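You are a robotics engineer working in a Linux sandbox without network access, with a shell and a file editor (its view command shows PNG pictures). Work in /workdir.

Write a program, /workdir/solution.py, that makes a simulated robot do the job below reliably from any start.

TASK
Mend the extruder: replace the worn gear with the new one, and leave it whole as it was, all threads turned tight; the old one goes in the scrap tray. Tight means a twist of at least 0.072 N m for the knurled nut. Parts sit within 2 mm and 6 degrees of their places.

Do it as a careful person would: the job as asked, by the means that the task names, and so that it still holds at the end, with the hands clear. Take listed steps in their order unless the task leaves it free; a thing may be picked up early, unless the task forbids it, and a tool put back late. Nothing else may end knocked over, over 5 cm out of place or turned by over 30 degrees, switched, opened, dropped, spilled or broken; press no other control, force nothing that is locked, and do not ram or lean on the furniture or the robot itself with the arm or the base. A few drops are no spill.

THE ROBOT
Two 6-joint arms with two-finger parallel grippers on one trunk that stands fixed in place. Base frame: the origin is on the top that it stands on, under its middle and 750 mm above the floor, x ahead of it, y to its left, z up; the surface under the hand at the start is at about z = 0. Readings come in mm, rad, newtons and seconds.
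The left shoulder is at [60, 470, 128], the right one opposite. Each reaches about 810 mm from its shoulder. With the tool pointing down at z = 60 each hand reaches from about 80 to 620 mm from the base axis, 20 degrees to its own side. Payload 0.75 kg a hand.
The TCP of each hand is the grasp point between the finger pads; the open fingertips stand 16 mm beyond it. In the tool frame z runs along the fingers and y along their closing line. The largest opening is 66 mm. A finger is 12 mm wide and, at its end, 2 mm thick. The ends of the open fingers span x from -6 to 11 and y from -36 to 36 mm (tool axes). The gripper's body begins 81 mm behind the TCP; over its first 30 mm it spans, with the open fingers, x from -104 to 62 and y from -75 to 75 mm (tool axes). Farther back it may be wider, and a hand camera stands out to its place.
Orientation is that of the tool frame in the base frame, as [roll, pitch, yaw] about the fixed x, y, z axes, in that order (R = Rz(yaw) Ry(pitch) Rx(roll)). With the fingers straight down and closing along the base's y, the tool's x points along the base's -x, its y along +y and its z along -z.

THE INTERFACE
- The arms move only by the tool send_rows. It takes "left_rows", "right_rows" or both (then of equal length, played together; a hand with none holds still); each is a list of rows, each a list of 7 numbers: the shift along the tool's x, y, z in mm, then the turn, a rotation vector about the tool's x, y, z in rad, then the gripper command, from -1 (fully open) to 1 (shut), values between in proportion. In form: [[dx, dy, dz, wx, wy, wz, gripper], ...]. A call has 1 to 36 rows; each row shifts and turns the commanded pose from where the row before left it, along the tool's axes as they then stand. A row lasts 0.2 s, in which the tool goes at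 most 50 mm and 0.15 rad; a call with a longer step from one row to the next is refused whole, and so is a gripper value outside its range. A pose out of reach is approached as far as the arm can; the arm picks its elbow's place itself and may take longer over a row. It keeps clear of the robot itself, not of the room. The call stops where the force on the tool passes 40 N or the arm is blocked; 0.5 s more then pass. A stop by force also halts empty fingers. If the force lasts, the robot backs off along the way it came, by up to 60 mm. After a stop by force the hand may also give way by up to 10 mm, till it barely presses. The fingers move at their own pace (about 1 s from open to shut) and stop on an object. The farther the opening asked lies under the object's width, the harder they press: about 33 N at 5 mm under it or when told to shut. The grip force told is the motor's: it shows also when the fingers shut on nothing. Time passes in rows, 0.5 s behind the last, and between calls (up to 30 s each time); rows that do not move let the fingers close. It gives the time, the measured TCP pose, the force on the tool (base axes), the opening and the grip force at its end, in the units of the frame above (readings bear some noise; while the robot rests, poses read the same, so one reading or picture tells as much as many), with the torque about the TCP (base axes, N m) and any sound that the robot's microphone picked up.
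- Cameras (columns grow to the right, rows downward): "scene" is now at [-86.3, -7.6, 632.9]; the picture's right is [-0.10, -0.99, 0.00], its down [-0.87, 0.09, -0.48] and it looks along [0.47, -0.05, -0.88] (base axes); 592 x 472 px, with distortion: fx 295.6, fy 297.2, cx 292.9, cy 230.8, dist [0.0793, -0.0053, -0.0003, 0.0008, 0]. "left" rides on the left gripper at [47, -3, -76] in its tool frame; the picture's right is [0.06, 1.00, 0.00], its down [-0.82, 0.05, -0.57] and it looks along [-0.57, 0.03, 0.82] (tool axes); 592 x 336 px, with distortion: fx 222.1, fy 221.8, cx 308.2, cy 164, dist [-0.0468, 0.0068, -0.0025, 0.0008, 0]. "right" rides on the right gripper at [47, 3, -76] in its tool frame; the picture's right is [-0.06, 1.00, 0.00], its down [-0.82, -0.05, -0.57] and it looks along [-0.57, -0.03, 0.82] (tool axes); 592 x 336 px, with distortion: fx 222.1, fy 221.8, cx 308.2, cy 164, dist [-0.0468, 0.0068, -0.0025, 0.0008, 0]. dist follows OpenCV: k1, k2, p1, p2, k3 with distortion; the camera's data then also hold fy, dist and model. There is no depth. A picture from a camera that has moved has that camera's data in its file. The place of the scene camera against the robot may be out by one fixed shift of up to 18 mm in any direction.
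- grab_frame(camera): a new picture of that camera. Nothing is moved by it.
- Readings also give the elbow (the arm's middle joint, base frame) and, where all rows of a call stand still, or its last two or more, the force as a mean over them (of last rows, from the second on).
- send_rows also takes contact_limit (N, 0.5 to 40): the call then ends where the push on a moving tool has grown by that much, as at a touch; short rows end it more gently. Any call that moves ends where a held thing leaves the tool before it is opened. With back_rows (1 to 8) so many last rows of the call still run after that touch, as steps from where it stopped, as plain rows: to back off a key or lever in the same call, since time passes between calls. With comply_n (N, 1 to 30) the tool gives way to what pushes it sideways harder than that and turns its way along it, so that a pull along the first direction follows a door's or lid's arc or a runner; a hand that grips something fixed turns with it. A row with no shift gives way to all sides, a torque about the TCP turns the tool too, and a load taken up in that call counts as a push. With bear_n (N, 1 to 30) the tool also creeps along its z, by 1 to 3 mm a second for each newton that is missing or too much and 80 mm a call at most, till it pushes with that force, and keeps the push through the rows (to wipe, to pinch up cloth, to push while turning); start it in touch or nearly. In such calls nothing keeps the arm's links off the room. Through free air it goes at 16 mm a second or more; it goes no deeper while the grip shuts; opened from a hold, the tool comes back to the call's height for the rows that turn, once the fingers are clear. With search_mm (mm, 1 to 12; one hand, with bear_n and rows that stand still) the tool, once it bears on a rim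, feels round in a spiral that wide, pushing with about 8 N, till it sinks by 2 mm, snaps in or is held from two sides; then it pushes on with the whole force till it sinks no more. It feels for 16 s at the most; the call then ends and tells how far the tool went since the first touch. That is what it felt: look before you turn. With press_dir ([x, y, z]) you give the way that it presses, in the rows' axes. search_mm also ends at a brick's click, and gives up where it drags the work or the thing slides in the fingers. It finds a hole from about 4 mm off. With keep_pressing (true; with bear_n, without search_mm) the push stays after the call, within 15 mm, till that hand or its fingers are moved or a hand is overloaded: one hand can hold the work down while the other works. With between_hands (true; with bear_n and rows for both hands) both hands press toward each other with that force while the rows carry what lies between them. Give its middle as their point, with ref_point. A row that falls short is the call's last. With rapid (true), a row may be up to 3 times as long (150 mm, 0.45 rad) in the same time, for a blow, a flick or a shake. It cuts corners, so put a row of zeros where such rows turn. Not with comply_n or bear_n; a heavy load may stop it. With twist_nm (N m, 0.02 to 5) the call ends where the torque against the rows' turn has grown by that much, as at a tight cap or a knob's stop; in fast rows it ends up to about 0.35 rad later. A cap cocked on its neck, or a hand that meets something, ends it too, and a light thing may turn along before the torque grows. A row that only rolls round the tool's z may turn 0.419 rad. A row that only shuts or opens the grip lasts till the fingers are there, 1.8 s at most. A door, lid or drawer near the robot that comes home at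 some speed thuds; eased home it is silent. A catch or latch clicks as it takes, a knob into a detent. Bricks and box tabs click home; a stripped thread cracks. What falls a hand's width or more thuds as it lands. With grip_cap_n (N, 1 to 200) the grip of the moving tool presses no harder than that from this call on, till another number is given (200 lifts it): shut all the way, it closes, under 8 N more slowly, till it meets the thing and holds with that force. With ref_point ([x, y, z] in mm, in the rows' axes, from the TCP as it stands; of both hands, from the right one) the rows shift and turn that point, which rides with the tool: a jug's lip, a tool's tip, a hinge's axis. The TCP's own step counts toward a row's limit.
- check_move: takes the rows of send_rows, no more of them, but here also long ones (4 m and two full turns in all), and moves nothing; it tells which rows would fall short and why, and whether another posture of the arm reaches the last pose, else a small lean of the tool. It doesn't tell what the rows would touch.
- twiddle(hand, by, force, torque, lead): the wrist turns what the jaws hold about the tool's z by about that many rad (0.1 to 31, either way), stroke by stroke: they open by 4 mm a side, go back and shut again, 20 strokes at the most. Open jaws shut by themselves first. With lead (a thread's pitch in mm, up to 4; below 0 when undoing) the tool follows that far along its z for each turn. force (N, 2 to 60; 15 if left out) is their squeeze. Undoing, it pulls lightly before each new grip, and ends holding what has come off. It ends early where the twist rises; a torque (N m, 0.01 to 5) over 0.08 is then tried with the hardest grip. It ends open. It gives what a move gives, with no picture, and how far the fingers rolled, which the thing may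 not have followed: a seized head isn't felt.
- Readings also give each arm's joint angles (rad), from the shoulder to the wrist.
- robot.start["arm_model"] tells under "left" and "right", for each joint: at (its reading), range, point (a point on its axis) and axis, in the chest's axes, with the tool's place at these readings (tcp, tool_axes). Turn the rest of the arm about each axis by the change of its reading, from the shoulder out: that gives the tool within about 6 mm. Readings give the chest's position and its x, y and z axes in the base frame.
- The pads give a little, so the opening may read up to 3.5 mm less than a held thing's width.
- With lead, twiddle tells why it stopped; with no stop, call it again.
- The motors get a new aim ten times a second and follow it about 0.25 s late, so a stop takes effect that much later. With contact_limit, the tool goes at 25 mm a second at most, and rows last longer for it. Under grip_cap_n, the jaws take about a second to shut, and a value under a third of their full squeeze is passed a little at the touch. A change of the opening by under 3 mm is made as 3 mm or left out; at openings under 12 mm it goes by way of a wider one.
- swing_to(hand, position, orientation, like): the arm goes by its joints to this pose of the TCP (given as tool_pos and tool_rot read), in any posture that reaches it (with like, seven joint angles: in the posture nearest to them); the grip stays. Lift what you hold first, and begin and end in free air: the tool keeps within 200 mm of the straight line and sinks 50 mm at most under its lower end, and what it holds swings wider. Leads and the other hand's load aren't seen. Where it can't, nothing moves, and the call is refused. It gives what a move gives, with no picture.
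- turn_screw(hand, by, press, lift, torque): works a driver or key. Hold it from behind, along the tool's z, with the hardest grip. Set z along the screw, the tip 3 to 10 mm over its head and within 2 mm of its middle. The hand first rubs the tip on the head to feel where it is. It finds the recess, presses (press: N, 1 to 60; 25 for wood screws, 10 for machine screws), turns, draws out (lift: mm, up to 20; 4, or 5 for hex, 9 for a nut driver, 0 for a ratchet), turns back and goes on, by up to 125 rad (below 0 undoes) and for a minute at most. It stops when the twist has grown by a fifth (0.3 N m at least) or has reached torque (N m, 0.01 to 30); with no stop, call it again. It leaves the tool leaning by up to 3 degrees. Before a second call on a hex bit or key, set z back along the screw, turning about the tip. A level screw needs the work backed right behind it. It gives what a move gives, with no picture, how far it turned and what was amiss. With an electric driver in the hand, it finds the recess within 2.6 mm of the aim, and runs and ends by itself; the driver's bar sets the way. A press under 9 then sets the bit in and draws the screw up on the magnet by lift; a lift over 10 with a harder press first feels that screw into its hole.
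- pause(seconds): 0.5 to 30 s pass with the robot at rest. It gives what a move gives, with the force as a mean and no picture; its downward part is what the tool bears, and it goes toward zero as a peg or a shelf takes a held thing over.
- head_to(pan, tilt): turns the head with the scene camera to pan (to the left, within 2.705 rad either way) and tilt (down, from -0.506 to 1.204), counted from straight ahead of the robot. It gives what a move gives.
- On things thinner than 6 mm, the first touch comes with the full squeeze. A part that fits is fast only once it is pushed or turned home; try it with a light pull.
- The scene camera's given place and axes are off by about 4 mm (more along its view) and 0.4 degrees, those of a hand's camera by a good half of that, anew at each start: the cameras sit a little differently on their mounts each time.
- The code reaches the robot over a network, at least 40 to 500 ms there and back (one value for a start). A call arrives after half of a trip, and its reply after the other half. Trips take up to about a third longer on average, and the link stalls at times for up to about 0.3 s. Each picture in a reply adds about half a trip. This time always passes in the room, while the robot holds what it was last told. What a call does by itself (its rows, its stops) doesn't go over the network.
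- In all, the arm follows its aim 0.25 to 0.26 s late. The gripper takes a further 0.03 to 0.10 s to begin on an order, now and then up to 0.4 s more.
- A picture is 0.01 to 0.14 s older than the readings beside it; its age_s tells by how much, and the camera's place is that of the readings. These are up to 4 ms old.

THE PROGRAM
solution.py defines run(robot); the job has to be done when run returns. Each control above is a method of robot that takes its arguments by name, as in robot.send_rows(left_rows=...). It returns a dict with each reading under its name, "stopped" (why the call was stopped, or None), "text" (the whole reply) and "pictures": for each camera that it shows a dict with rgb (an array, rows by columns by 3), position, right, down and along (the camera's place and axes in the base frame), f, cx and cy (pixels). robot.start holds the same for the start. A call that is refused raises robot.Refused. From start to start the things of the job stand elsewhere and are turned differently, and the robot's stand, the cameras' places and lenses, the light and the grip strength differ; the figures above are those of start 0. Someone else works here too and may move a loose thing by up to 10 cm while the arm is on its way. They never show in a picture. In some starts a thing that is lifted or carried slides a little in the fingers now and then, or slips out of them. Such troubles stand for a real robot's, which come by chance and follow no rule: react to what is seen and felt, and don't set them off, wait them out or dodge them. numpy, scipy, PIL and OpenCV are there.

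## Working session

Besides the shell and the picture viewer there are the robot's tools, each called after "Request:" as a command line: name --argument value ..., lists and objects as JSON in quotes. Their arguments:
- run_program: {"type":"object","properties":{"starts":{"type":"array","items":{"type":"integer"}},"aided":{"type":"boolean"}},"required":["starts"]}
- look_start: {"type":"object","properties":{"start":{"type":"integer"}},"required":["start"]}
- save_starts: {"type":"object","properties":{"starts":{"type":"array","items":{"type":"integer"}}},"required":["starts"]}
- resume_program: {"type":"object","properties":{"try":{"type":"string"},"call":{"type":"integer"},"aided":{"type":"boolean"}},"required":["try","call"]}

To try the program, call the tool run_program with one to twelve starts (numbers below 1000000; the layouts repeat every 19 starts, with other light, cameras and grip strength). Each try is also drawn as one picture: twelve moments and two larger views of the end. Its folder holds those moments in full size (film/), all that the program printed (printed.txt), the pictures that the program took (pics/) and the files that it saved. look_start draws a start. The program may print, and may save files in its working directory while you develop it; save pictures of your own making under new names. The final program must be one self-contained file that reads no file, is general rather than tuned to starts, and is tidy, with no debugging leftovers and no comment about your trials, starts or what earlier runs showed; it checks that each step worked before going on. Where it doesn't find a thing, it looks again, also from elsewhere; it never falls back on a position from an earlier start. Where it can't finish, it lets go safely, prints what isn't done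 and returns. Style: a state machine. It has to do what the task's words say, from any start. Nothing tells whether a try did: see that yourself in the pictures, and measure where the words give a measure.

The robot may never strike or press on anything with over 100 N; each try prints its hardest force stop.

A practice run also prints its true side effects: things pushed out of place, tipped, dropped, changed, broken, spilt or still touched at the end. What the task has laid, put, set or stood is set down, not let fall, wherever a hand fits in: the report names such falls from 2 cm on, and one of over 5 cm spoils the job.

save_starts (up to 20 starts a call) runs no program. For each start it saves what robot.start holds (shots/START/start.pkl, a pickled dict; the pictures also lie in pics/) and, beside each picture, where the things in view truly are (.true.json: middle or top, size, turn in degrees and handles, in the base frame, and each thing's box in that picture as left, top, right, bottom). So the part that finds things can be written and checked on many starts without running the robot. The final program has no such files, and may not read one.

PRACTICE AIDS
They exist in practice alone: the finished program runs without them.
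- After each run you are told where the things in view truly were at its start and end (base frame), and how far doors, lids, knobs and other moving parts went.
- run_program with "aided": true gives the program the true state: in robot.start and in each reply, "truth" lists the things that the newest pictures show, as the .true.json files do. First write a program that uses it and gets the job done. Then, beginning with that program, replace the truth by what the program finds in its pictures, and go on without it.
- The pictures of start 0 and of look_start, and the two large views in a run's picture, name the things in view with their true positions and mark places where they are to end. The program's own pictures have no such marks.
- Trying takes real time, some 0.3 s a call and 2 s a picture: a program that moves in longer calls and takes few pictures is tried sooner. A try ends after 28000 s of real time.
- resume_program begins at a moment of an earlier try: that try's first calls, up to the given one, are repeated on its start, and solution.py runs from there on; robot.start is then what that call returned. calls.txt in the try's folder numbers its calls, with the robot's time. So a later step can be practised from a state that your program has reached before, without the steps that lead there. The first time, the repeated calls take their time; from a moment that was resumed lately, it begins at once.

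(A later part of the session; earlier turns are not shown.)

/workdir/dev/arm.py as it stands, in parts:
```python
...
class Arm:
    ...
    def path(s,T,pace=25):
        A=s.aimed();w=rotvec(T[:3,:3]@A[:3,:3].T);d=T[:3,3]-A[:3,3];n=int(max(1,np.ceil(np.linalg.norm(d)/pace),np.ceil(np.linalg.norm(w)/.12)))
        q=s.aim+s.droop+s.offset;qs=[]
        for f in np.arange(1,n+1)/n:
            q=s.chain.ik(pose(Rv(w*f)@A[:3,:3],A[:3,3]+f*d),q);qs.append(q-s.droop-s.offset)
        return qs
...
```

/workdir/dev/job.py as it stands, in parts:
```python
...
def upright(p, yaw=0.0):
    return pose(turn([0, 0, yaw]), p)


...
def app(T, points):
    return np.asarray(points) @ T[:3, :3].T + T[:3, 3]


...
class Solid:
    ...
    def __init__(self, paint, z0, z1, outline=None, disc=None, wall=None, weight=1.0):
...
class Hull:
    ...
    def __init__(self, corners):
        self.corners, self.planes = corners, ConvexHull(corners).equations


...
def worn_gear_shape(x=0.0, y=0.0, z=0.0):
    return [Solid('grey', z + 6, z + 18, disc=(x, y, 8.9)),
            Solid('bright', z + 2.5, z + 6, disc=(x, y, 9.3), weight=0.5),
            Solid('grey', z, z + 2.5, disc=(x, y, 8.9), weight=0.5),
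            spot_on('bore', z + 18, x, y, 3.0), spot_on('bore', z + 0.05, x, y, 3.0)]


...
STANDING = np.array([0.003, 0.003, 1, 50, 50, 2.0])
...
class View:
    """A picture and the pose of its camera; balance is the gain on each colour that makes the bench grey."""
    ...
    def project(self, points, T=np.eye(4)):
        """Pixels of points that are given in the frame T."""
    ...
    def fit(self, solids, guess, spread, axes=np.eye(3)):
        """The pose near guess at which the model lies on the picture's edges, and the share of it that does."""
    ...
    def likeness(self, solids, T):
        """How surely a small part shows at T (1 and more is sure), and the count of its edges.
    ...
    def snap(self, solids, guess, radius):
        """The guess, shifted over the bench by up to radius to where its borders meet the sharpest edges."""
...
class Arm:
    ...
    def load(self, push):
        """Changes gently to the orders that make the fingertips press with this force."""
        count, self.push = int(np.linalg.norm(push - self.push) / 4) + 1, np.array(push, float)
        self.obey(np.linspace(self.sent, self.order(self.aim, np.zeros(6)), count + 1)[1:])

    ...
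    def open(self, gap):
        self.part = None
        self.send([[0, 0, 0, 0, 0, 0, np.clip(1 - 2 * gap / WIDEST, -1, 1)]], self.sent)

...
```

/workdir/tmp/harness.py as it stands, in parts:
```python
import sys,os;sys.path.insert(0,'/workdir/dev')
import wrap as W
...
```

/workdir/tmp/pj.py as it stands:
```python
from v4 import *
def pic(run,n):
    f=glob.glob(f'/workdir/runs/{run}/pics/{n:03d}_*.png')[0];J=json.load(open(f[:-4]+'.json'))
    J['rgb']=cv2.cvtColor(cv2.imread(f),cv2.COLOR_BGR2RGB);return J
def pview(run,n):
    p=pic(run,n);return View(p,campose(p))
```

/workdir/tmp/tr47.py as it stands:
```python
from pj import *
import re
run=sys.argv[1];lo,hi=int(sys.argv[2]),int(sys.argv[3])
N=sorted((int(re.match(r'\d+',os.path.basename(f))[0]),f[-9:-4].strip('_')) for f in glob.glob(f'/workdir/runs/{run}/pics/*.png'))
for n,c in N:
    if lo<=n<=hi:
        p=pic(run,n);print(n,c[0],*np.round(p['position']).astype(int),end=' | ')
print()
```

```bash
cd /workdir/tmp; python3 tr47.py 058_start127 440 560; awk -F'[][ ]' '$2>=484 && $2<=510' ../runs/058_start127/say.txt | grep -v "load\|glide" | cut -c1-200 | head; grep offsets ../runs/058_start127/say.txt; sed -n '/^def surest/,/^# ----/p' ../dev/job.py; sed -n '/def likeness/,/def roughness/p' ../dev/job.py; sed -n '/def snap/,/^    def [a-z]*(/p' ../dev/job.py
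```

```text
441 r 88 -165 204 | 460 r 232 -23 125 | 476 l 153 -1 146 | 480 l 219 3 150 | 492 r 28 -236 238 | 496 s -101 -21 624 | 499 r 164 -71 213 | 502 r 158 -74 139 | 507 l 162 2 140 | 510 l 228 4 143 | 513 l 245 0 144 | 526 r 30 -235 237 | 530 s -101 -21 624 | 533 r 166 -73 212 | 536 r 159 -74 138 | 541 l 161 2 140 | 544 l 228 3 143 | 547 l 245 -1 143 | 
[484 902s]  recognise ['v56'] worn gear (array([195.79, -41.98,  12.77]), array([ 0., -0.,  1.]), [np.float64(1.36)])
[484 902s] STATE scrap_gear [('extruder', [70.0, -199.0, 46.0], -154.0, 0), ('extruder cover', [197.0, -320.0, 5.0], -179.0, 0), ('new gear', [209.0, 26.0, 13.0], -98.0, 0), ('knurled nut', [197.0, -1
[495 926s]  spot v59 9 worn gear [214.91 -46.25  12.86] [-0. -0.  1.] 0.74
[495 926s]  grip [213.34 -47.49  29.36] z [ 0.  0. -1.] (18, 36) ease 31 righting [0. 0.] [('worn gear', [198.0, -40.0, 13.0], -178.0, 0)]
[499 934s]  settle 2 [ 0.11 -1.19  1.92] [-0.26  0.16 -0.15]
[500 936s]  settle 1 [0.14 0.76 0.64] [-0.18  0.02 -0.11]
[501 938s]  shut 16.7
[508 950s]  like [  1.28 111.  ]
[508 950s]  find v60 0.86 at [251.43 182.35  -0.73] 78.9 moved [ 0.13  0.98 -0.74]
[30 54s]  offsets [ 1.13  0.42 -0.08 -3.17 -0.11 -4.3 ] eye [ 47.63   4.84 -77.64] T [  70.41 -200.07    0.01] -85.6
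[56 102s]  offsets [-1.6   0.   -0.62  4.66 -3.55 -0.33] eye [ 47.62  -2.03 -77.  ] T [251.29 181.37   0.01] 78.9
def surest(views, solids, guesses, is_possible=lambda middle: True):
    """Fits a small part near each guess (pose, radius, least likeness). The pose that is borne out best, or None."""
    best, most = None, 0
    for guess, radius, least in guesses:
        fits = [view.fit(solids, view.snap(solids, guess, radius), STANDING)[0] for view in views]
        likeness, edges = np.array([view.likeness(solids, T) for view, T in zip(views, fits)]).T
        middles, surplus = [app(T, solids[0].corners.mean(0)) for T in fits], np.maximum(likeness - least + 0.2, 0)
        first = (surplus * edges).argmax()
        surplus *= [apart(middle, middles[first]) < 5 for middle in middles]
        if surplus.mean() > 0.2 and surplus @ edges > most and is_possible(middles[first]):
            best, most = fits[first], surplus @ edges
    return best
# ---------------------------------------------------------------- the arms
    def likeness(self, solids, T):
        """How surely a small part shows at T (1 and more is sure), and the count of its edges.

        A bright colour speaks for a part. A dull one may be a shadow's, so its edges have to be crisp.
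        """
        _, pixels, normals, tints, weights = self.borders(solids, T)
        if weights.sum() < 25:
            return 0.0, 0
        seen, strength = self.edges_near(pixels, normals, tints, 2)
        is_near = np.linalg.norm(seen - pixels, axis=1) < 0.8
        inside = np.zeros_like(self.hidden)
        self.fill(inside, solids[0].corners, T, 1)
        around = cv2.dilate(inside, np.ones((9, 9), np.uint8)) - cv2.dilate(inside, np.ones((3, 3), np.uint8))
        paint = solids[0].paint
        within, without = (cv2.mean(self.like[paint], mask & (1 - self.hidden))[0] for mask in (inside, around))
        if paint in ('red', 'brass'):
            return np.average(is_near * strength ** 2, weights=weights) + (within - without) / 2, weights.sum()
        narrow, wide = (self.steps(self.rgb, seen[None], s * normals, tints)[0] for s in (0.7, 3.5))
        is_crisp = is_near & (narrow > np.clip(0.42 * wide, 8, 28))
        return 0.2 + np.average(is_crisp, weights=weights) + (within - without) / 4, weights.sum()

    def steps(self, image, pixels, across, tints):
        """How strongly the colour changes from one side of each pixel to the other; 0 where that is not seen."""
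        ahead, behind = (self.sample(image, pixels + sign * across, np.nan) for sign in (1, -1))
        return np.nan_to_num(slopes(ahead - behind, tints))

    def snap(self, solids, guess, radius):
        """The guess, shifted over the bench by up to radius to where its borders meet the sharpest edges."""
        _, pixels, normals, tints, weights = self.borders(solids, guess)
        if len(pixels) < 12:
            return guess
        middle = app(guess, solids[0].corners.mean(0))
        reach = min(int(radius * self.picture['f'] / np.linalg.norm(middle - self.camera[:3, 3])) + 1, 60)
        shifts = np.mgrid[-reach:reach + 1, -reach:reach + 1].reshape(2, -1).T
        shown = np.where(self.hidden[..., None], np.float32(np.nan), self.rgb)
        steps = self.steps(shown, pixels + shifts[:, None], 0.7 * normals, tints)
        best = shifts[(np.clip(steps, 0, 25) @ weights).argmax()]
        return pose(p=self.point_at(self.project(middle) + best, middle[2]) - middle) @ guess

    def match(self, solids, guess, radius, count=1):
        """The places within radius of guess where the model's colours show best: (merit, pose) each."""
        paints = sorted({solid.paint for solid in solids} & set(self.like))
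        labels = np.zeros(self.rgb.shape[:2], np.uint8)
        for solid in sorted(solids, key=lambda solid: solid.z1):
            self.fill(labels, solid.corners, guess, paints.index(solid.paint) + 1 if solid.paint in paints else 0)
        if not labels.any():
            return []
        top = app(guess, [0, 0, max(solid.z1 for solid in solids if solid.paint in paints)])
        scale = self.picture['f'] / np.linalg.norm(top - self.camera[:3, 3])
        reach, rim = int(radius * scale) + 2, np.ones((2 * int(4 * scale) + 3,) * 2, np.uint8)
        x, y, w, h = cv2.boundingRect(cv2.dilate(labels, rim))
        merit, total = np.zeros((2 * reach + 1,) * 2, np.float32), 0
        for k, paint in enumerate(paints):
            inside = np.uint8(labels[y:y + h, x:x + w] == k + 1)
            around = cv2.dilate(inside, rim) - inside
            if inside.any() and around.any():
                stencil = np.float32(inside / inside.sum() - around / around.sum())
                seen = np.pad(self.like[paint] * (1 - self.hidden), reach)[y:y + h + 2 * reach, x:x + w + 2 * reach]
                weight = np.sqrt(inside.sum()) * (0.5 if paint == 'dark' else 1)
                merit += weight * cv2.matchTemplate(seen, stencil, cv2.TM_CCORR)
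                total += weight
        places = []
        for _ in range(count):
            _, best, _, at = cv2.minMaxLoc(merit / max(total, 1))
            there = self.point_at(self.project(top) + at - reach, top[2])
            places.append((best, pose(p=there - top) @ guess))
            cv2.circle(merit, at, len(rim), 0, -1)
        return places

    def find(self, solids, guesses, radius, spread, tries=4):
        """The best fit of the model within radius of any of the guesses: pose and share."""
        count = -(-tries // len(guesses)) if radius > 25 else 1
        places = sorted((place for guess in guesses for place in self.match(solids, guess, radius, count)),
                        key=lambda place: -place[0])
        best = guesses[0], 0.0
        for merit, T in places[:tries]:
            if merit > 0.2:
                for _, closer in self.match(solids, T, 8):
                    best = max(best, self.fit(solids, closer, spread), key=lambda fit: fit[1])
        return best


def surest(views, solids, guesses, is_possible=lambda middle: True):
    """Fits a small part near each guess (pose, radius, least likeness). The pose that is borne out best, or None."""
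    best, most = None, 0
    for guess, radius, least in guesses:
        fits = [view.fit(solids, view.snap(solids, guess, radius), STANDING)[0] for view in views]
        likeness, edges = np.array([view.likeness(solids, T) for view, T in zip(views, fits)]).T
        middles, surplus = [app(T, solids[0].corners.mean(0)) for T in fits], np.maximum(likeness - least + 0.2, 0)
        first = (surplus * edges).argmax()
        surplus *= [apart(middle, middles[first]) < 5 for middle in middles]
        if surplus.mean() > 0.2 and surplus @ edges > most and is_possible(middles[first]):
            best, most = fits[first], surplus @ edges
    return best
# ---------------------------------------------------------------- the arms

JOINTS = [0, 1, 3, 4, 5, 6]                         # the six that move, among the seven readings
STIFFNESS = np.array([47, 265, 227, 45, 80, 10.4])      # N m / rad
TRAIL = np.array([4.5, 9, 8.5, 2.5, 2.5, 5]) / 1000     # how far friction holds each joint back, 320 mm out
WRIST_RANGE = 2.95
EASY_JOINTS = np.array([[-2.9, -1.6, 0.4, -1.3, 0.5, -2.8], [2.9, 1.05, 2.8, 1.3, 2.0, 2.8]])
NEAREST, REACH = 200, 560                           # from the shoulder's axis, with the fingers down
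STRETCH = 595                                       # from the shoulder to the wrist
MAST = np.array([15, 0])
WRIST = np.array([0, 0, -200])
PAD = np.array([0, 0, 11])                          # where the fingertips hold, in the tool frame
HARD, FIRM, SOFT = 200, 20, 12                      # caps on the grip, N
LIGHT, BLOCKED = 7, 18                              # force readings that tell a touch, and an obstacle, from friction
WIDEST = 66
ALL_ROUND = np.arange(24) * np.pi / 12
LEANS = np.radians([-30, 0, 38])                    # how the hand can lean with its fingertips on the bench
MOST_ROWS = 36
REST = 3                                            # rows after which the joints have stopped creeping
CRUISE = 135                                        # a TCP height at which a held part clears the extruder
CARRY = 62                                          # and one at which it clears the trays and the loose parts
LANE = 170                                          # how far ahead a hand can turn between the mast and the back row

# A finger's outline as its hand's camera sees it, from the root over the tip; y counts from the pad.
FINGER = np.array([[17.87, 24.7, -34.5], [8.6, 0.23, 16], [-1.37, -0.1, 15.07], [-27.15, 7.1, -54.2]])
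FINGER_HULL = np.array([[9.5, -1, 18], [-4, -1, 18], [-31, -1, -60], [20, -1, -55], [9.5, 3, 18], [20, 40, -55]])
BOTH_FINGERS = np.vstack([(FINGER_HULL + [0, 8, 0]) * [1, side, 1] for side in (1, -1)])

# The gripper's body is a cross of rail, bracket and camera: its corners in the tool frame.
BODY = np.array([[-104, -20, -81], [-104, 20, -81], [-30, 75, -81], [30, 75, -81], [62, 20, -65], [62, -20, -65],
                 [30, -75, -81], [-30, -75, -81]])


def hand_hulls(narrow, wide):
    """The space that the hand takes as it comes with a wide gap and shuts to a narrow one, in the tool frame."""
    sections = (16, (-1.5, 9), 2.5), (-55, (-28, 21), 35), (-150, (-28, 21), 35)
    finger = np.array([[x, y, z] for z, ends, thickness in sections for x in ends
                       for y in (narrow / 2, wide / 2 + thickness)])
    return [Hull(finger), Hull(finger * [1, -1, 1]), Hull(np.vstack([BODY, BODY - [0, 0, 100]]))]


def back_limit(y, z):
    """How far ahead the air is free: the leaflet on the right leans away, the equipment beside it stands upright."""
    return BACK_ROW + np.clip(0.58 * (z - 85), 0, 30 + 3 * max(-50 - y, 0))


def hand(p, heading):
    """The tool pointing down at p, with its camera looking along the heading."""
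    return pose(turn([0, 0, heading]) @ np.diag([-1.0, 1, -1]), p)


def leaning(p, heading, lean):
    """The tool with its fingertips at p, swung up from pointing down toward the heading."""
    T = hand([0, 0, 0], heading) @ pose(turn([0, -lean, 0]))
    return pose(T[:3, :3], p - app(T, PAD + [3.6, 0, 0]))


class Chain:
    """The kinematics of an arm."""

    def __init__(self, model, chest):
        self.zero = np.array(model['at'])[JOINTS]
        self.points = np.array(model['point'])[JOINTS] + chest
        self.axes = unit(np.array(model['axis'])[JOINTS])
        self.home = pose(turn(rotvec(np.array(model['tool_axes']).T)), np.array(model['tcp']) + chest)

    def links(self, q):
        T, points, axes = np.eye(4), [], []
        for point, axis, R in zip(self.points, self.axes, turn(self.axes * (q - self.zero)[:, None])):
            points.append(app(T, point))
            axes.append(T[:3, :3] @ axis)
            T = T @ pose(R, point - R @ point)
        return T @ self.home, np.array(points), np.array(axes)

    def tool(self, q):
        return self.links(q)[0]

    def solve(self, target, q):
        for _ in range(40):
            T, points, axes = self.links(q)
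            error = np.r_[target[:3, 3] - T[:3, 3], 200 * rotvec(target[:3, :3] @ T[:3, :3].T)]
            if np.abs(error).max() < 1e-3:
                return q
            J = np.c_[np.cross(axes, T[:3, 3] - points), 200 * axes].T
            step = np.linalg.solve(J.T @ J + np.eye(6), J.T @ error)
            q = q + step * min(1, 0.5 / np.abs(step).max())
        raise Trouble('a pose is out of reach')


class Arm:
    """An arm with its hand and camera.

    The true joint angles are the readings plus offset, which a survey finds. The joints are soft:
    each order leads the aim by the droop, by the friction and by what a wanted push takes.
    """

    def __init__(self, robot, side):
        self.robot, self.side = robot, side
        self.sign = 1 if side == 'left' else -1
        self.chain = Chain(robot.start['arm_model'][side], robot.start['chest position'])
        self.shoulder = self.chain.points[1]
        self.posts = {'mast': (MAST, 32, np.inf), 'foot': (self.shoulder, 80, np.inf)}
        self.offset, self.droop = np.zeros(6), np.zeros(6)
        mount = turn(np.radians([-26.89, -28.51, 90.23]))
        if side == 'left':
            mount = np.diag([1, -1, 1]) @ mount @ np.diag([-1, 1, 1])
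        self.eye = pose(mount, [47, -2.8 * self.sign, -76.1])
        self.balance, self.surveyed = None, False
        self.command, self.part, self.hold, self.sounds = -1.0, None, None, ''
        self.other = None
        self.start_anew(robot.start)

    def start_anew(self, reply):
        """At the start and after any stop, an arm aims at the place where it is."""
        self.read(reply)
        self.aim, self.sent, self.push = self.q, self.q, np.zeros(3)

    def read(self, reply):
        def value(name):
            return reply[f'{self.side}_{name}']

        reading = pose(Rotation.from_euler('xyz', value('tool_rot')).as_matrix(), value('tool_pos'))
        self.q = self.chain.solve(reading, np.array(value('joint angles'))[JOINTS])
        self.gap, self.force = value('finger_gap'), np.array(value('contact_force'))
        self.sounds += str(reply.get('heard') or '')

    def tool(self):
        return self.chain.tool(self.q + self.offset)

    def aimed(self):
        return self.chain.tool(self.aim + self.offset)

    # ---- room

    def bearing(self, p):
        return np.arctan2(p[1] - self.shoulder[1], p[0] - self.shoulder[0])

    def unwound(self, T):
        """The tool's heading, counted on from the one at which the wrist is in the middle of its range."""
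        middle = self.bearing(T[:3, 3])
        return middle + wrap(yaw_of(T) - middle)

    def reaches(self, p):
< truncated lines 263-1322 >
...          if not arm.glide(1, 1, 30) or 'pop' in arm.sounds or arm.force[2] > -LIGHT:
                break
        is_free = 'pop' in arm.sounds or arm.force[2] > -LIGHT
        arm.relax()
        if is_free and self.draw_off(gear, 2 * LIGHT if 'pop' in arm.sounds else LIGHT):
            return
        for length in (60, 110, 145):
            self.keep_down()
            self.grasp(gear, yaw, 6)
            try:
                arm.tug(length, 55)
            except Slipped:
                if 'pop' in arm.sounds:
                    raise
            else:
                gear.mounted = False
                return
        raise Trouble('the worn gear does not come off')

    # ---- nuts

    def stroke(self, nut, sense, force, longest=np.inf, **options):
        """Turns the nut by one stroke of the wrist (sense 1 is clockwise), and keeps hold.

        With the hardest grip the hand also bears down, so that the extruder does not turn along.
        Returns the angle, or None if the twist among the options ended the stroke.
        """
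        arm = self.right
        low, span = arm.sweep(self.at_seat(nut, 0)[:3, 3])
        start, span = low + span * (sense > 0), min(span, longest)

        def grip(up=0.0, heading=start):
            return self.at_seat(nut, heading - yaw_of(self.frame), nut.lift + up)

        arm.open(STROKE_GAP)
        here = arm.aimed()
        if apart(here[:3, 3], grip()[:3, 3]) < 5 and here[2, 3] < grip(6)[2, 3]:
            self.inspect(lambda: grip(3, yaw_of(here)))
            arm.settle(grip(3, yaw_of(here)), 1.5)
            arm.roll(arm.unwound(arm.aimed()) - start)
        else:
            self.inspect(lambda: grip(28))
            arm.settle(grip(14), 1.2)
        arm.settle(grip(), 0.7, 5)
        arm.shut(nut.width, force)
        if force == HARD:
            arm.load(STEADYING)
        is_stopped = arm.roll(sense * span, **options)
        if arm.push.any():
            arm.load(np.zeros(3))
        if is_stopped:
            return None
        nut.lift = float(np.clip(nut.lift - sense * span * THREAD_PITCH / (2 * np.pi), 0, THREAD_LENGTH))
        return span

    def holds_twist(self, nut):
        """Turns the seated nut on with the hardest grip. True if it has stood the twist twice."""
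        for twist in TIGHT_TWISTS:
            if all(self.stroke(nut, 1, HARD, 1.5, pace=0.06, twist_nm=twist) is None for _ in range(2)):
                return True
        return False

    # ---- states

    def stand_clear(self):
        for arm in self.arms:
            T = arm.aimed()
            arm.go(hand([min(T[0, 3] - 50, 230), T[1, 3], max(T[2, 3], 200)], yaw_of(T)))
            self.stand_back(arm)

    def locate(self):
        self.set_frame(self.find_large('extruder', self.extruder_shapes(), 70, 500, 3500))
        self.first_view = self.first_view or self.bench_view()

    def measure(self):
        guess = self.frame
        self.stand_back(self.left)
        self.set_frame(self.survey(self.right, self.extruder_shape(), guess, 80))
        self.first_yaw = yaw_of(self.frame)
        self.scene_error += (guess - self.frame)[:3, 3] * [1, 1, 0]

    def measure_tray(self):
        guess = self.find_large('scrap tray', [SCRAP_SHAPE], 15, 5000, 14000)
        self.stand_back(self.right)
        self.scrap = self.survey(self.left, SCRAP_SHAPE, guess, 20)

    def search(self):
        part = self.missing()[0]
        if part.place is not None and apart(part.place, self.frame[:3, 3]) < 50:
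            self.stand_back(self.left)
            self.right.open(WIDEST)
            lift = self.lift_seen(part)
            if lift is not None:
                return part.mount(lift)
        for arm in self.arms:
            arm.open(WIDEST)
        for p in self.likely_places(part):
            arm = self.arm_for(p)
            lookout = self.viewpoint(arm, p, CRUISE)
            if lookout is None:
                continue
            arm.travel(lookout)
            view = arm.look()
            T = self.recognise([view], part, self.leads(view, part, p), LIKE_ENOUGH - 0.1)
            if T is not None:
                self.identify(part, T, arm)
                if part.pose is not None:
                    return
                self.dead_ends.append(app(T, part.middle))
                if part.place is None:
                    return part.lose(T, False)
        self.dead_ends, part.is_upset = [], True
        raise Trouble(f'the {part.name} is nowhere to be seen')

    def rescue(self):
        """Stands a part that lies awkwardly on a free place, or brings it nearer to standing."""
        part = self.awkward()[0]
        arm = self.arm_for(part.pose[:3, 3])
        self.stand_both_back()
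        places = self.free_places(part, self.roomy_side(), [arm])
        self.pick_up(arm, part)
        self.put_down(arm, places)

    def put_away(self):
        for arm in self.arms:
            part = arm.part
            if part:
                part.is_upset = True
                self.stand_both_back()
                self.put_down(arm, self.free_places(part, self.roomy_side(), [arm]))

    def take_off_nut(self):
        arm, nut = self.right, next(nut for nut in self.nuts if nut.mounted)
        self.stand_both_back()
        places = self.free_places(nut, self.frame[:3, 3], [arm])
        turns = nut.lift / THREAD_PITCH
        while turns < 2 * THREAD_LENGTH / THREAD_PITCH:
            turns += self.stroke(nut, -1, SOFT if turns else HARD) / (2 * np.pi)
            if turns > THREAD_LENGTH / THREAD_PITCH + 0.5:
                arm.back_off(STROKE_GAP)
                self.grasp(nut, self.best_yaw(nut))
                if self.draw_off(nut):
                    return self.put_down(arm, places)
        raise Trouble('a nut does not come off')

    def take_off_cover(self):
        self.stand_both_back()
        places = self.free_places(self.cover, self.frame[:3, 3], [self.right])
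        angle = self.plan_hold(np.radians(np.arange(-90, 91, 7.5)))[0]
        self.grasp(self.cover, max(self.cover.yaws, key=lambda yaw: self.swivel_room(yaw, angle)))
        if angle:
            self.swivel(angle)
        if not self.draw_off(self.cover):
            raise Trouble('the cover does not come off')
        self.put_down(self.right, places)

    def take_off_gear(self):
        arm, gear = self.right, self.worn
        self.stand_back(self.left)
        self.inspect(lambda: self.at_seat(gear, self.best_yaw(gear), 55))
        self.stand_back(arm)
        places = self.free_places(gear, np.array([190, 0]), self.arms)
        _, stud, heading, yaw = self.plan_hold([0.0])
        self.hold_down(stud, heading)
        self.pull_off(yaw)
        self.release_post()
        self.stand_back(self.left)
        self.put_down(arm, places)

    def scrap_gear(self):
        self.fetch(self.left, self.worn)
        self.sight_tray()
        self.put_down(self.left, [app(self.scrap, [0, 0, TRAY_FLOOR]) - [back, 0, 0] for back in range(0, 29, 7)])

    def fit_gear(self):
        arm, gear = self.right, self.new
        self.fetch(arm, gear)
        arm.sounds = ''
        self.slide_on(gear, self.best_yaw(gear) + yaw_of(hand([0, 0, 0], 0) @ arm.hold))
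        arm.back_off(gear.width + 10)

    def press_gear(self):
        gear = self.new
        try:
            self.press(gear, 37)
        finally:
            if 'snap' in self.right.sounds:
                gear.lift, gear.tight = 0.0, True
        if not gear.tight:
            raise Trouble('the new gear does not click home')

    def fit_cover(self):
        arm, cover = self.right, self.cover
        angle = wrap(self.first_yaw + DRAG - yaw_of(self.frame))
        self.fetch(arm, cover, room_later=lambda yaw: self.swivel_room(yaw, angle))
        self.slide_on(cover, 0.0)
        if abs(angle) > 2 * DRAG:
            self.swivel(angle)
        arm.back_off(cover.width + 10)

    def press_cover(self):
        self.right.sounds = ''
        self.press(self.cover, 14)
        self.cover.lift = 0.0
        self.take_stock()

    def fit_nut(self):
        arm, nut = self.right, next(nut for nut in self.nuts if not nut.mounted)
        self.fetch(arm, nut)
        low, span = arm.sweep(self.at_seat(nut, 0)[:3, 3])
        self.slide_on(nut, low + span - yaw_of(self.frame) + yaw_of(hand([0, 0, 0], 0) @ arm.hold))
        nut.lift = THREAD_LENGTH
        arm.roll(span, grip_cap_n=SOFT)
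        arm.relax()
        arm.open(STROKE_GAP)

    def screw_down(self):
        arm, nut = self.right, next(nut for nut in self.nuts if nut.mounted and not nut.tight)
        turns = 0
        while turns < 2 * THREAD_LENGTH / THREAD_PITCH:
            force, pace = (SOFT, 0.4) if nut.lift > 1.5 else (FIRM, 0.16)
            angle = self.stroke(nut, 1, force, pace=pace, twist_nm=SEATED_TWIST)
            turns += (angle or np.pi) / (2 * np.pi)
            if angle is None and self.holds_twist(nut):
                arm.load(STEADYING)
                arm.roll(NIP, 0.06)
                nut.lift, nut.tight = 0.0, True
                return arm.back_off(STROKE_GAP)
        raise Trouble('a nut does not get tight')

    def take_stock(self):
        """Makes sure that the topmost parts are on the extruder, and sees how high they sit."""
        self.right.open(WIDEST)
        for part in self.topmost():
            if part is self.new and part.tight:
                continue
            lift = self.lift_seen(part)
            if lift is None:
                part.lose(self.pose_of(part))
            elif lift > 2 or not part.tight:
                part.mount(lift)
                part.tight = False

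    def check(self):
        self.take_stock()
        self.stand_back(self.right)
        self.sight_tray()
        self.left.open(WIDEST)
        self.spot(self.left, self.worn)
        self.stand_back(self.left)
        self.checked = all(nut.tight for nut in self.nuts) and self.is_scrapped()

    def free_hands(self):
        """Lets go of all that is fast, and lifts both hands clear."""
        for arm in self.arms:
            part = arm.part
            if arm.has_lost_part():
                arm.part = None
                part.lose(arm.tool() @ arm.hold)
            if arm is self.left and self.holding:
                self.release_post()
            elif arm.tool()[2, 3] < CRUISE and (not arm.part or part.mounted):
                arm.back_off(max(arm.gap, 20) + 8 if arm.command == 1 else arm.gap)
            else:
                arm.relax()
                arm.travel(hand([*arm.aimed()[:2, 3], max(arm.aimed()[2, 3], CRUISE)], yaw_of(arm.aimed())))

    def recover(self):
        self.free_hands()
        for arm in self.arms:
            self.stand_back(arm)
            with suppress(self.robot.Refused):
                arm.realign()
        if self.right.surveyed:
            try:
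                self.inspect(lambda: self.right.facing(app(self.frame, [0, 0, CRUISE + 25])))
            except Trouble:
                self.locate()
            self.put_away()
            if not self.missing():
                self.stand_back(self.left)
                self.take_stock()
        else:
            self.frame = None

    def give_up(self):
        for action in (self.free_hands, self.put_away):
            with suppress(*self.mishaps):
                action()
        for arm in self.arms:
            if arm.part:
                with suppress(*self.mishaps):
                    arm.glide(-250, 3)
                with suppress(*self.mishaps):
                    arm.back_off(arm.gap + 12)
            with suppress(*self.mishaps):
                self.stand_back(arm)
        goals = {'the worn gear is not in the scrap tray': self.scrap is not None and self.is_scrapped(),
                 'the new gear is not home': self.new.tight,
                 'the cover is not back on': self.new.mounted and self.cover.mounted,
                 'the nuts are not both tight': all(nut.tight for nut in self.nuts),
                 'the last check is not passed': self.checked}
        print('Not done:', '; '.join(goal for goal, is_met in goals.items() if not is_met))

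    # ---- the state machine

    def next_state(self):
        """The first step that is still to be done, or None."""
        nuts_on = [nut for nut in self.nuts if nut.mounted]
        steps = ((self.locate, lambda: self.frame is None),
                 (self.measure, lambda: not self.right.surveyed),
                 (self.measure_tray, lambda: self.scrap is None),
                 (self.search, self.missing),
                 (self.rescue, self.awkward),
                 (self.take_off_nut, lambda: self.worn.mounted and nuts_on),
                 (self.take_off_cover, lambda: self.worn.mounted and self.cover.mounted),
                 (self.take_off_gear, lambda: self.worn.mounted),
                 (self.scrap_gear, lambda: not self.is_scrapped()),
                 (self.fit_gear, lambda: not self.new.mounted),
                 (self.press_gear, lambda: not self.new.tight),
                 (self.fit_cover, lambda: not self.cover.mounted),
                 (self.press_cover, lambda: self.cover.lift and not nuts_on),
                 (self.screw_down, lambda: any(not nut.tight for nut in nuts_on)),
                 (self.fit_nut, lambda: len(nuts_on) < len(self.nuts)),
                 (self.check, lambda: not self.checked))
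        return next((state for state, is_due in steps if is_due()), None)

    def step(self, state):
        """Runs a state. Returns the next one, or None when the job has ended."""
        name = state.__name__
        self.visits[name] += 1
        if self.visits[name] > MOST_VISITS or self.troubles[name] >= MOST_TROUBLES:
            return self.give_up()
        try:
            state()
        except self.mishaps as trouble:
            print(f'Trouble in {name}: {trouble}')
            self.troubles[name] += 1
            return self.recover
        return self.next_state()


def run(robot):
    job = Job(robot)
    state = job.stand_clear
    while state:
        state = job.step(state)
    def snap(self, solids, guess, radius):
        """The guess, shifted over the bench by up to radius to where its borders meet the sharpest edges."""
        _, pixels, normals, tints, weights = self.borders(solids, guess)
        if len(pixels) < 12:
            return guess
        middle = app(guess, solids[0].corners.mean(0))
        reach = min(int(radius * self.picture['f'] / np.linalg.norm(middle - self.camera[:3, 3])) + 1, 60)
        shifts = np.mgrid[-reach:reach + 1, -reach:reach + 1].reshape(2, -1).T
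        shown = np.where(self.hidden[..., None], np.float32(np.nan), self.rgb)
        steps = self.steps(shown, pixels + shifts[:, None], 0.7 * normals, tints)
        best = shifts[(np.clip(steps, 0, 25) @ weights).argmax()]
        return pose(p=self.point_at(self.project(middle) + best, middle[2]) - middle) @ guess

    def match(self, solids, guess, radius, count=1):
```

```bash
cd /workdir/tmp; python3 - <<'E'
import sys,pickle,glob;sys.path.insert(0,'/workdir/dev')
from job import *
np.set_printoptions(precision=2,suppress=True,linewidth=200)
L=pickle.load(open('/workdir/runs/058_start127/log.pkl','rb'))
ims=[]
for k in (46,47,51,52,53,57,58,59):
    e=L[k];v=View(e['picture'],e['camera'],e['balance']) if 'balance' in View.__init__.__code__.co_varnames else View(e['picture'],e['camera']);v.hidden=e['hidden'];sh=worn_gear_shape()
    im=np.ascontiguousarray(e['picture']['rgb'][...,::-1]);out=[]
    for f in e['fits']:
        m=app(f[3],[0,0,9]);out.append((m[:2].round().tolist(),round(float(v.likeness(sh,f[3])[0]),2)));cv2.circle(im,tuple(np.int32(v.project(m))),2,(0,0,255),-1)
    T=v.fit(sh,v.snap(sh,upright([214,-46,4]),6),STANDING)[0];print(k,e['n'],out,'| at truth',app(T,[0,0,9]),np.round(v.likeness(sh,T),2))
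    im=cv2.resize(im[20:220,200:420],None,fx=1.4,fy=1.4,interpolation=cv2.INTER_CUBIC);cv2.putText(im,str(k),(4,14),0,.5,(0,255,255),1);ims.append(im)
cv2.imwrite('a.png',np.vstack([np.hstack(ims[i:i+4]) for i in (0,4)]))
E
```

```text
46 426 [([204.0, -44.0], 0.43), ([213.0, -47.0], 0.69)] | at truth [213.53 -46.97  13.31] [ 0.81 80.  ]
47 429 [([204.0, -42.0], 0.21), ([215.0, -46.0], 0.7)] | at truth [214.51 -46.66  12.97] [ 0.73 76.5 ]
51 456 [([205.0, -42.0], 0.38), ([214.0, -46.0], 0.59)] | at truth [213.71 -46.44  13.16] [ 0.65 80.5 ]
52 459 [([205.0, -42.0], 0.24), ([215.0, -46.0], 0.8)] | at truth [214.74 -46.78  12.72] [ 0.83 78.5 ]
53 462 [([215.0, -46.0], 0.52), ([215.0, -46.0], 0.52)] | at truth [215.07 -46.19  13.17] [ 0.53 80.  ]
57 489 [([205.0, -41.0], 0.34), ([214.0, -47.0], 0.65)] | at truth [213.66 -46.49  13.02] [ 0.69 79.  ]
58 492 [([205.0, -41.0], 0.23), ([215.0, -47.0], 0.81)] | at truth [214.88 -46.6   13.08] [ 0.79 79.5 ]
59 495 [([215.0, -46.0], 0.74), ([215.0, -46.0], 0.74)] | at truth [214.93 -46.28  13.1 ] [ 0.73 80.  ]
```

View /workdir/tmp/a.png

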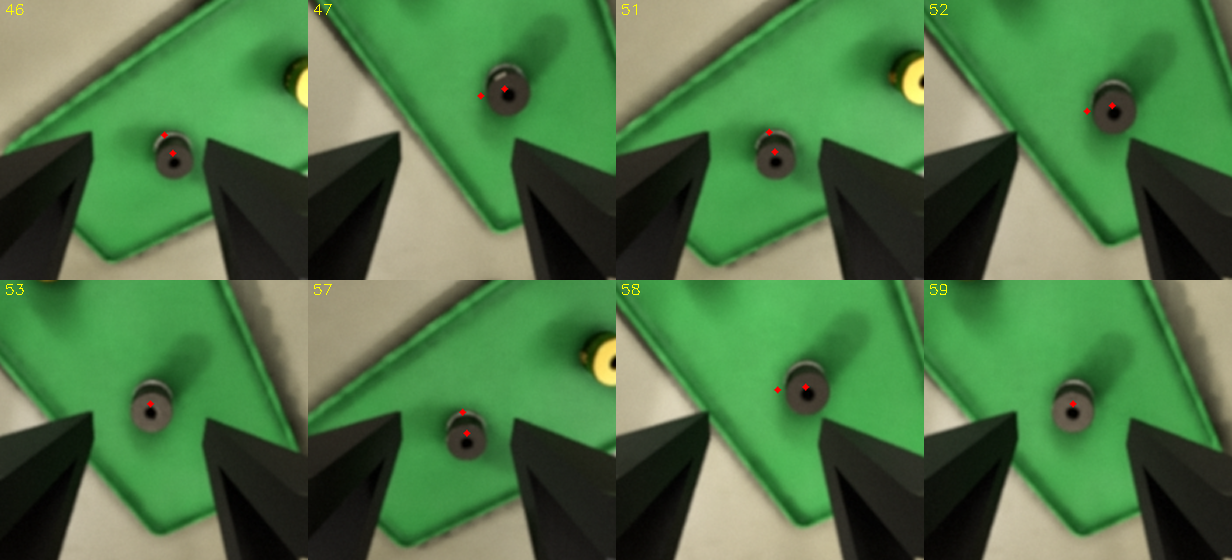

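```bash
cd /workdir; ls; wc -l src/*.py solution.py; cmp solution.py dev/job.py && echo same; grep -n "def spot" -A75 src/e_job.py
```

```text
dev
pics
runs
shots
solution.py
src
start0
tmp
    89 src/a_head.py
   138 src/b_shapes.py
   295 src/c_view.py
   472 src/d_arm.py
  1077 src/e_job.py
  2071 solution.py
  4142 total
same
323:    def spot(self, arm, part):
324-        """Looks at a loose part from close by, and notes its pose."""
325-        misses = []
326-        for _ in range(4):
327-            p = app(part.pose, part.middle)
328-            view = self.look_closely(arm, p, misses)
329-            self.hide_others(view, part)
330-            T = surest([view], part.shape(), [(part.pose, 6, LIKE_ENOUGH - 0.2), (part.pose, 25, LIKE_ENOUGH - 0.08)])
331-            if T is not None:
332-                part.pose = T
333-                if apart(app(T, part.middle), p) < 6:
334-                    return
335-            elif misses:
336-                break
337-            else:
338-                misses.append(view)
339-        part.lose(part.pose, False)
340-        raise Trouble(f'the {part.name} is not where it was')
341-
342-    def likely_places(self, part):
343-        """Where a part may be: on the spares tray, at a change, where it was, where its colour is, anywhere."""
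344-        def nearest(places):
345-            return sorted(places, key=lambda p: apart(p, self.frame[:3, 3] if part.place is None else part.place))
346-
347-        view = self.bench_view()
348-        self.changes = view.changes(self.first_view)
349-        changed = nearest(filter(self.is_unclaimed, self.changes))
350-        blobs = view.match(part.shape()[:1], upright([120, 0, 0]), 400, 150)
351-        coloured = list(filter(self.is_unclaimed, (app(T, part.middle) for merit, T in blobs if merit > 0.05)))
352-        round_extruder = nearest(app(self.frame, np.c_[box(-55, 55, -45, 45), np.full(4, 9)]))
353-        trays = view.patches('green', TRAY_FLOOR, 8000, 25000)
354-        first = trays if part.place is None else [*changed[:4], part.place, *round_extruder]
355-        return [*first, *coloured[:8], *changed, *nearest(bench_grid(100).reshape(-1, 3) + [50, 20, 9])]
356-
357-    def has_changed(self, p):
358-        return any(apart(p, there) < 20 for there in self.changes)
359-
360-    def is_unclaimed(self, p):
361-        """True if a part can rest at p, nothing known is there, and it was no dead end twice."""
362-        is_open = BENCH_FRONT < p[0] < BACK_ROW - 15 and abs(p[1]) < BENCH_SIDE and apart(p, MAST) > 55
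363-        can_rest = apart(p, self.frame[:3, 3]) < 27 if p[2] > PLATE_TOP else is_open or self.has_changed(p)
364-        if not can_rest or sum(apart(p, there) < 10 for there in self.dead_ends) > 1:
365-            return False
366-        things = [(self.extruder_shape(), self.frame, 1)] + [(part.shape(), part.pose, 4) for part in self.loose()]
367-        return all(distance_to(shape, app(inv(T), [p])) > margin for shape, T, margin in things)
368-
369-    def leads(self, view, part, near):
370-        """Where the part may stand, and how far off: on the extruder, at the place itself, where its colour shows."""
371-        def floor(p):
372-            is_on_foot = (np.abs(app(inv(self.frame), p)[:2]) < [45, 35]).all()
373-            return FOOT_TOP if is_on_foot else TRAY_FLOOR * view.is_on_tray(p, 0.8 * part.width)
374-
375-        near = near * [1, 1, 0]
376-        if part.is_upset and apart(near, self.frame[:3, 3]) < 70:
377-            top = STUD_TIP if part is self.cover else NUT_SEAT if self.cover.mounted else PLATE_TOP
378-            yield app(self.frame, [0, 0, top]), 28
379-        if self.is_unclaimed(near + [0, 0, floor(near)] + part.middle):
380-            yield near + [0, 0, floor(near)], 25
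381-        for merit, T in view.match(part.shape()[:1], upright(near), 100, 4):
382-            p = view.point_at(view.project(app(T, part.middle)), floor(T[:3, 3]) + part.middle[2])
383-            if merit > 0.15 and self.is_unclaimed(p):
384-                yield p - part.middle, 13
385-
386-    def recognise(self, views, part, leads, least):
387-        """The pose in which the part shows at one of the leads, however it lies. None if it does not."""
388-        for view in views:
389-            self.hide_others(view, part)
390-        guesses = [(T, radius, least - 0.08 * self.has_changed(p)) for p, radius in leads for T in part.stances(p)]
391-        return surest(views, part.shape(), guesses, self.is_unclaimed)
392-
393-    def identify(self, part, T, finder):
394-        """Looks from close by whether the part is at about T, where the arm finder saw it, and how it lies."""
395-        p, views = app(T, part.middle), []
396-        arm = self.arm_for(p)
397-        lead = np.r_[p[:2], part.floor(T)], 10 if arm is finder else 22
398-        for count in (3,) if part.is_upset else (1, 3):
```

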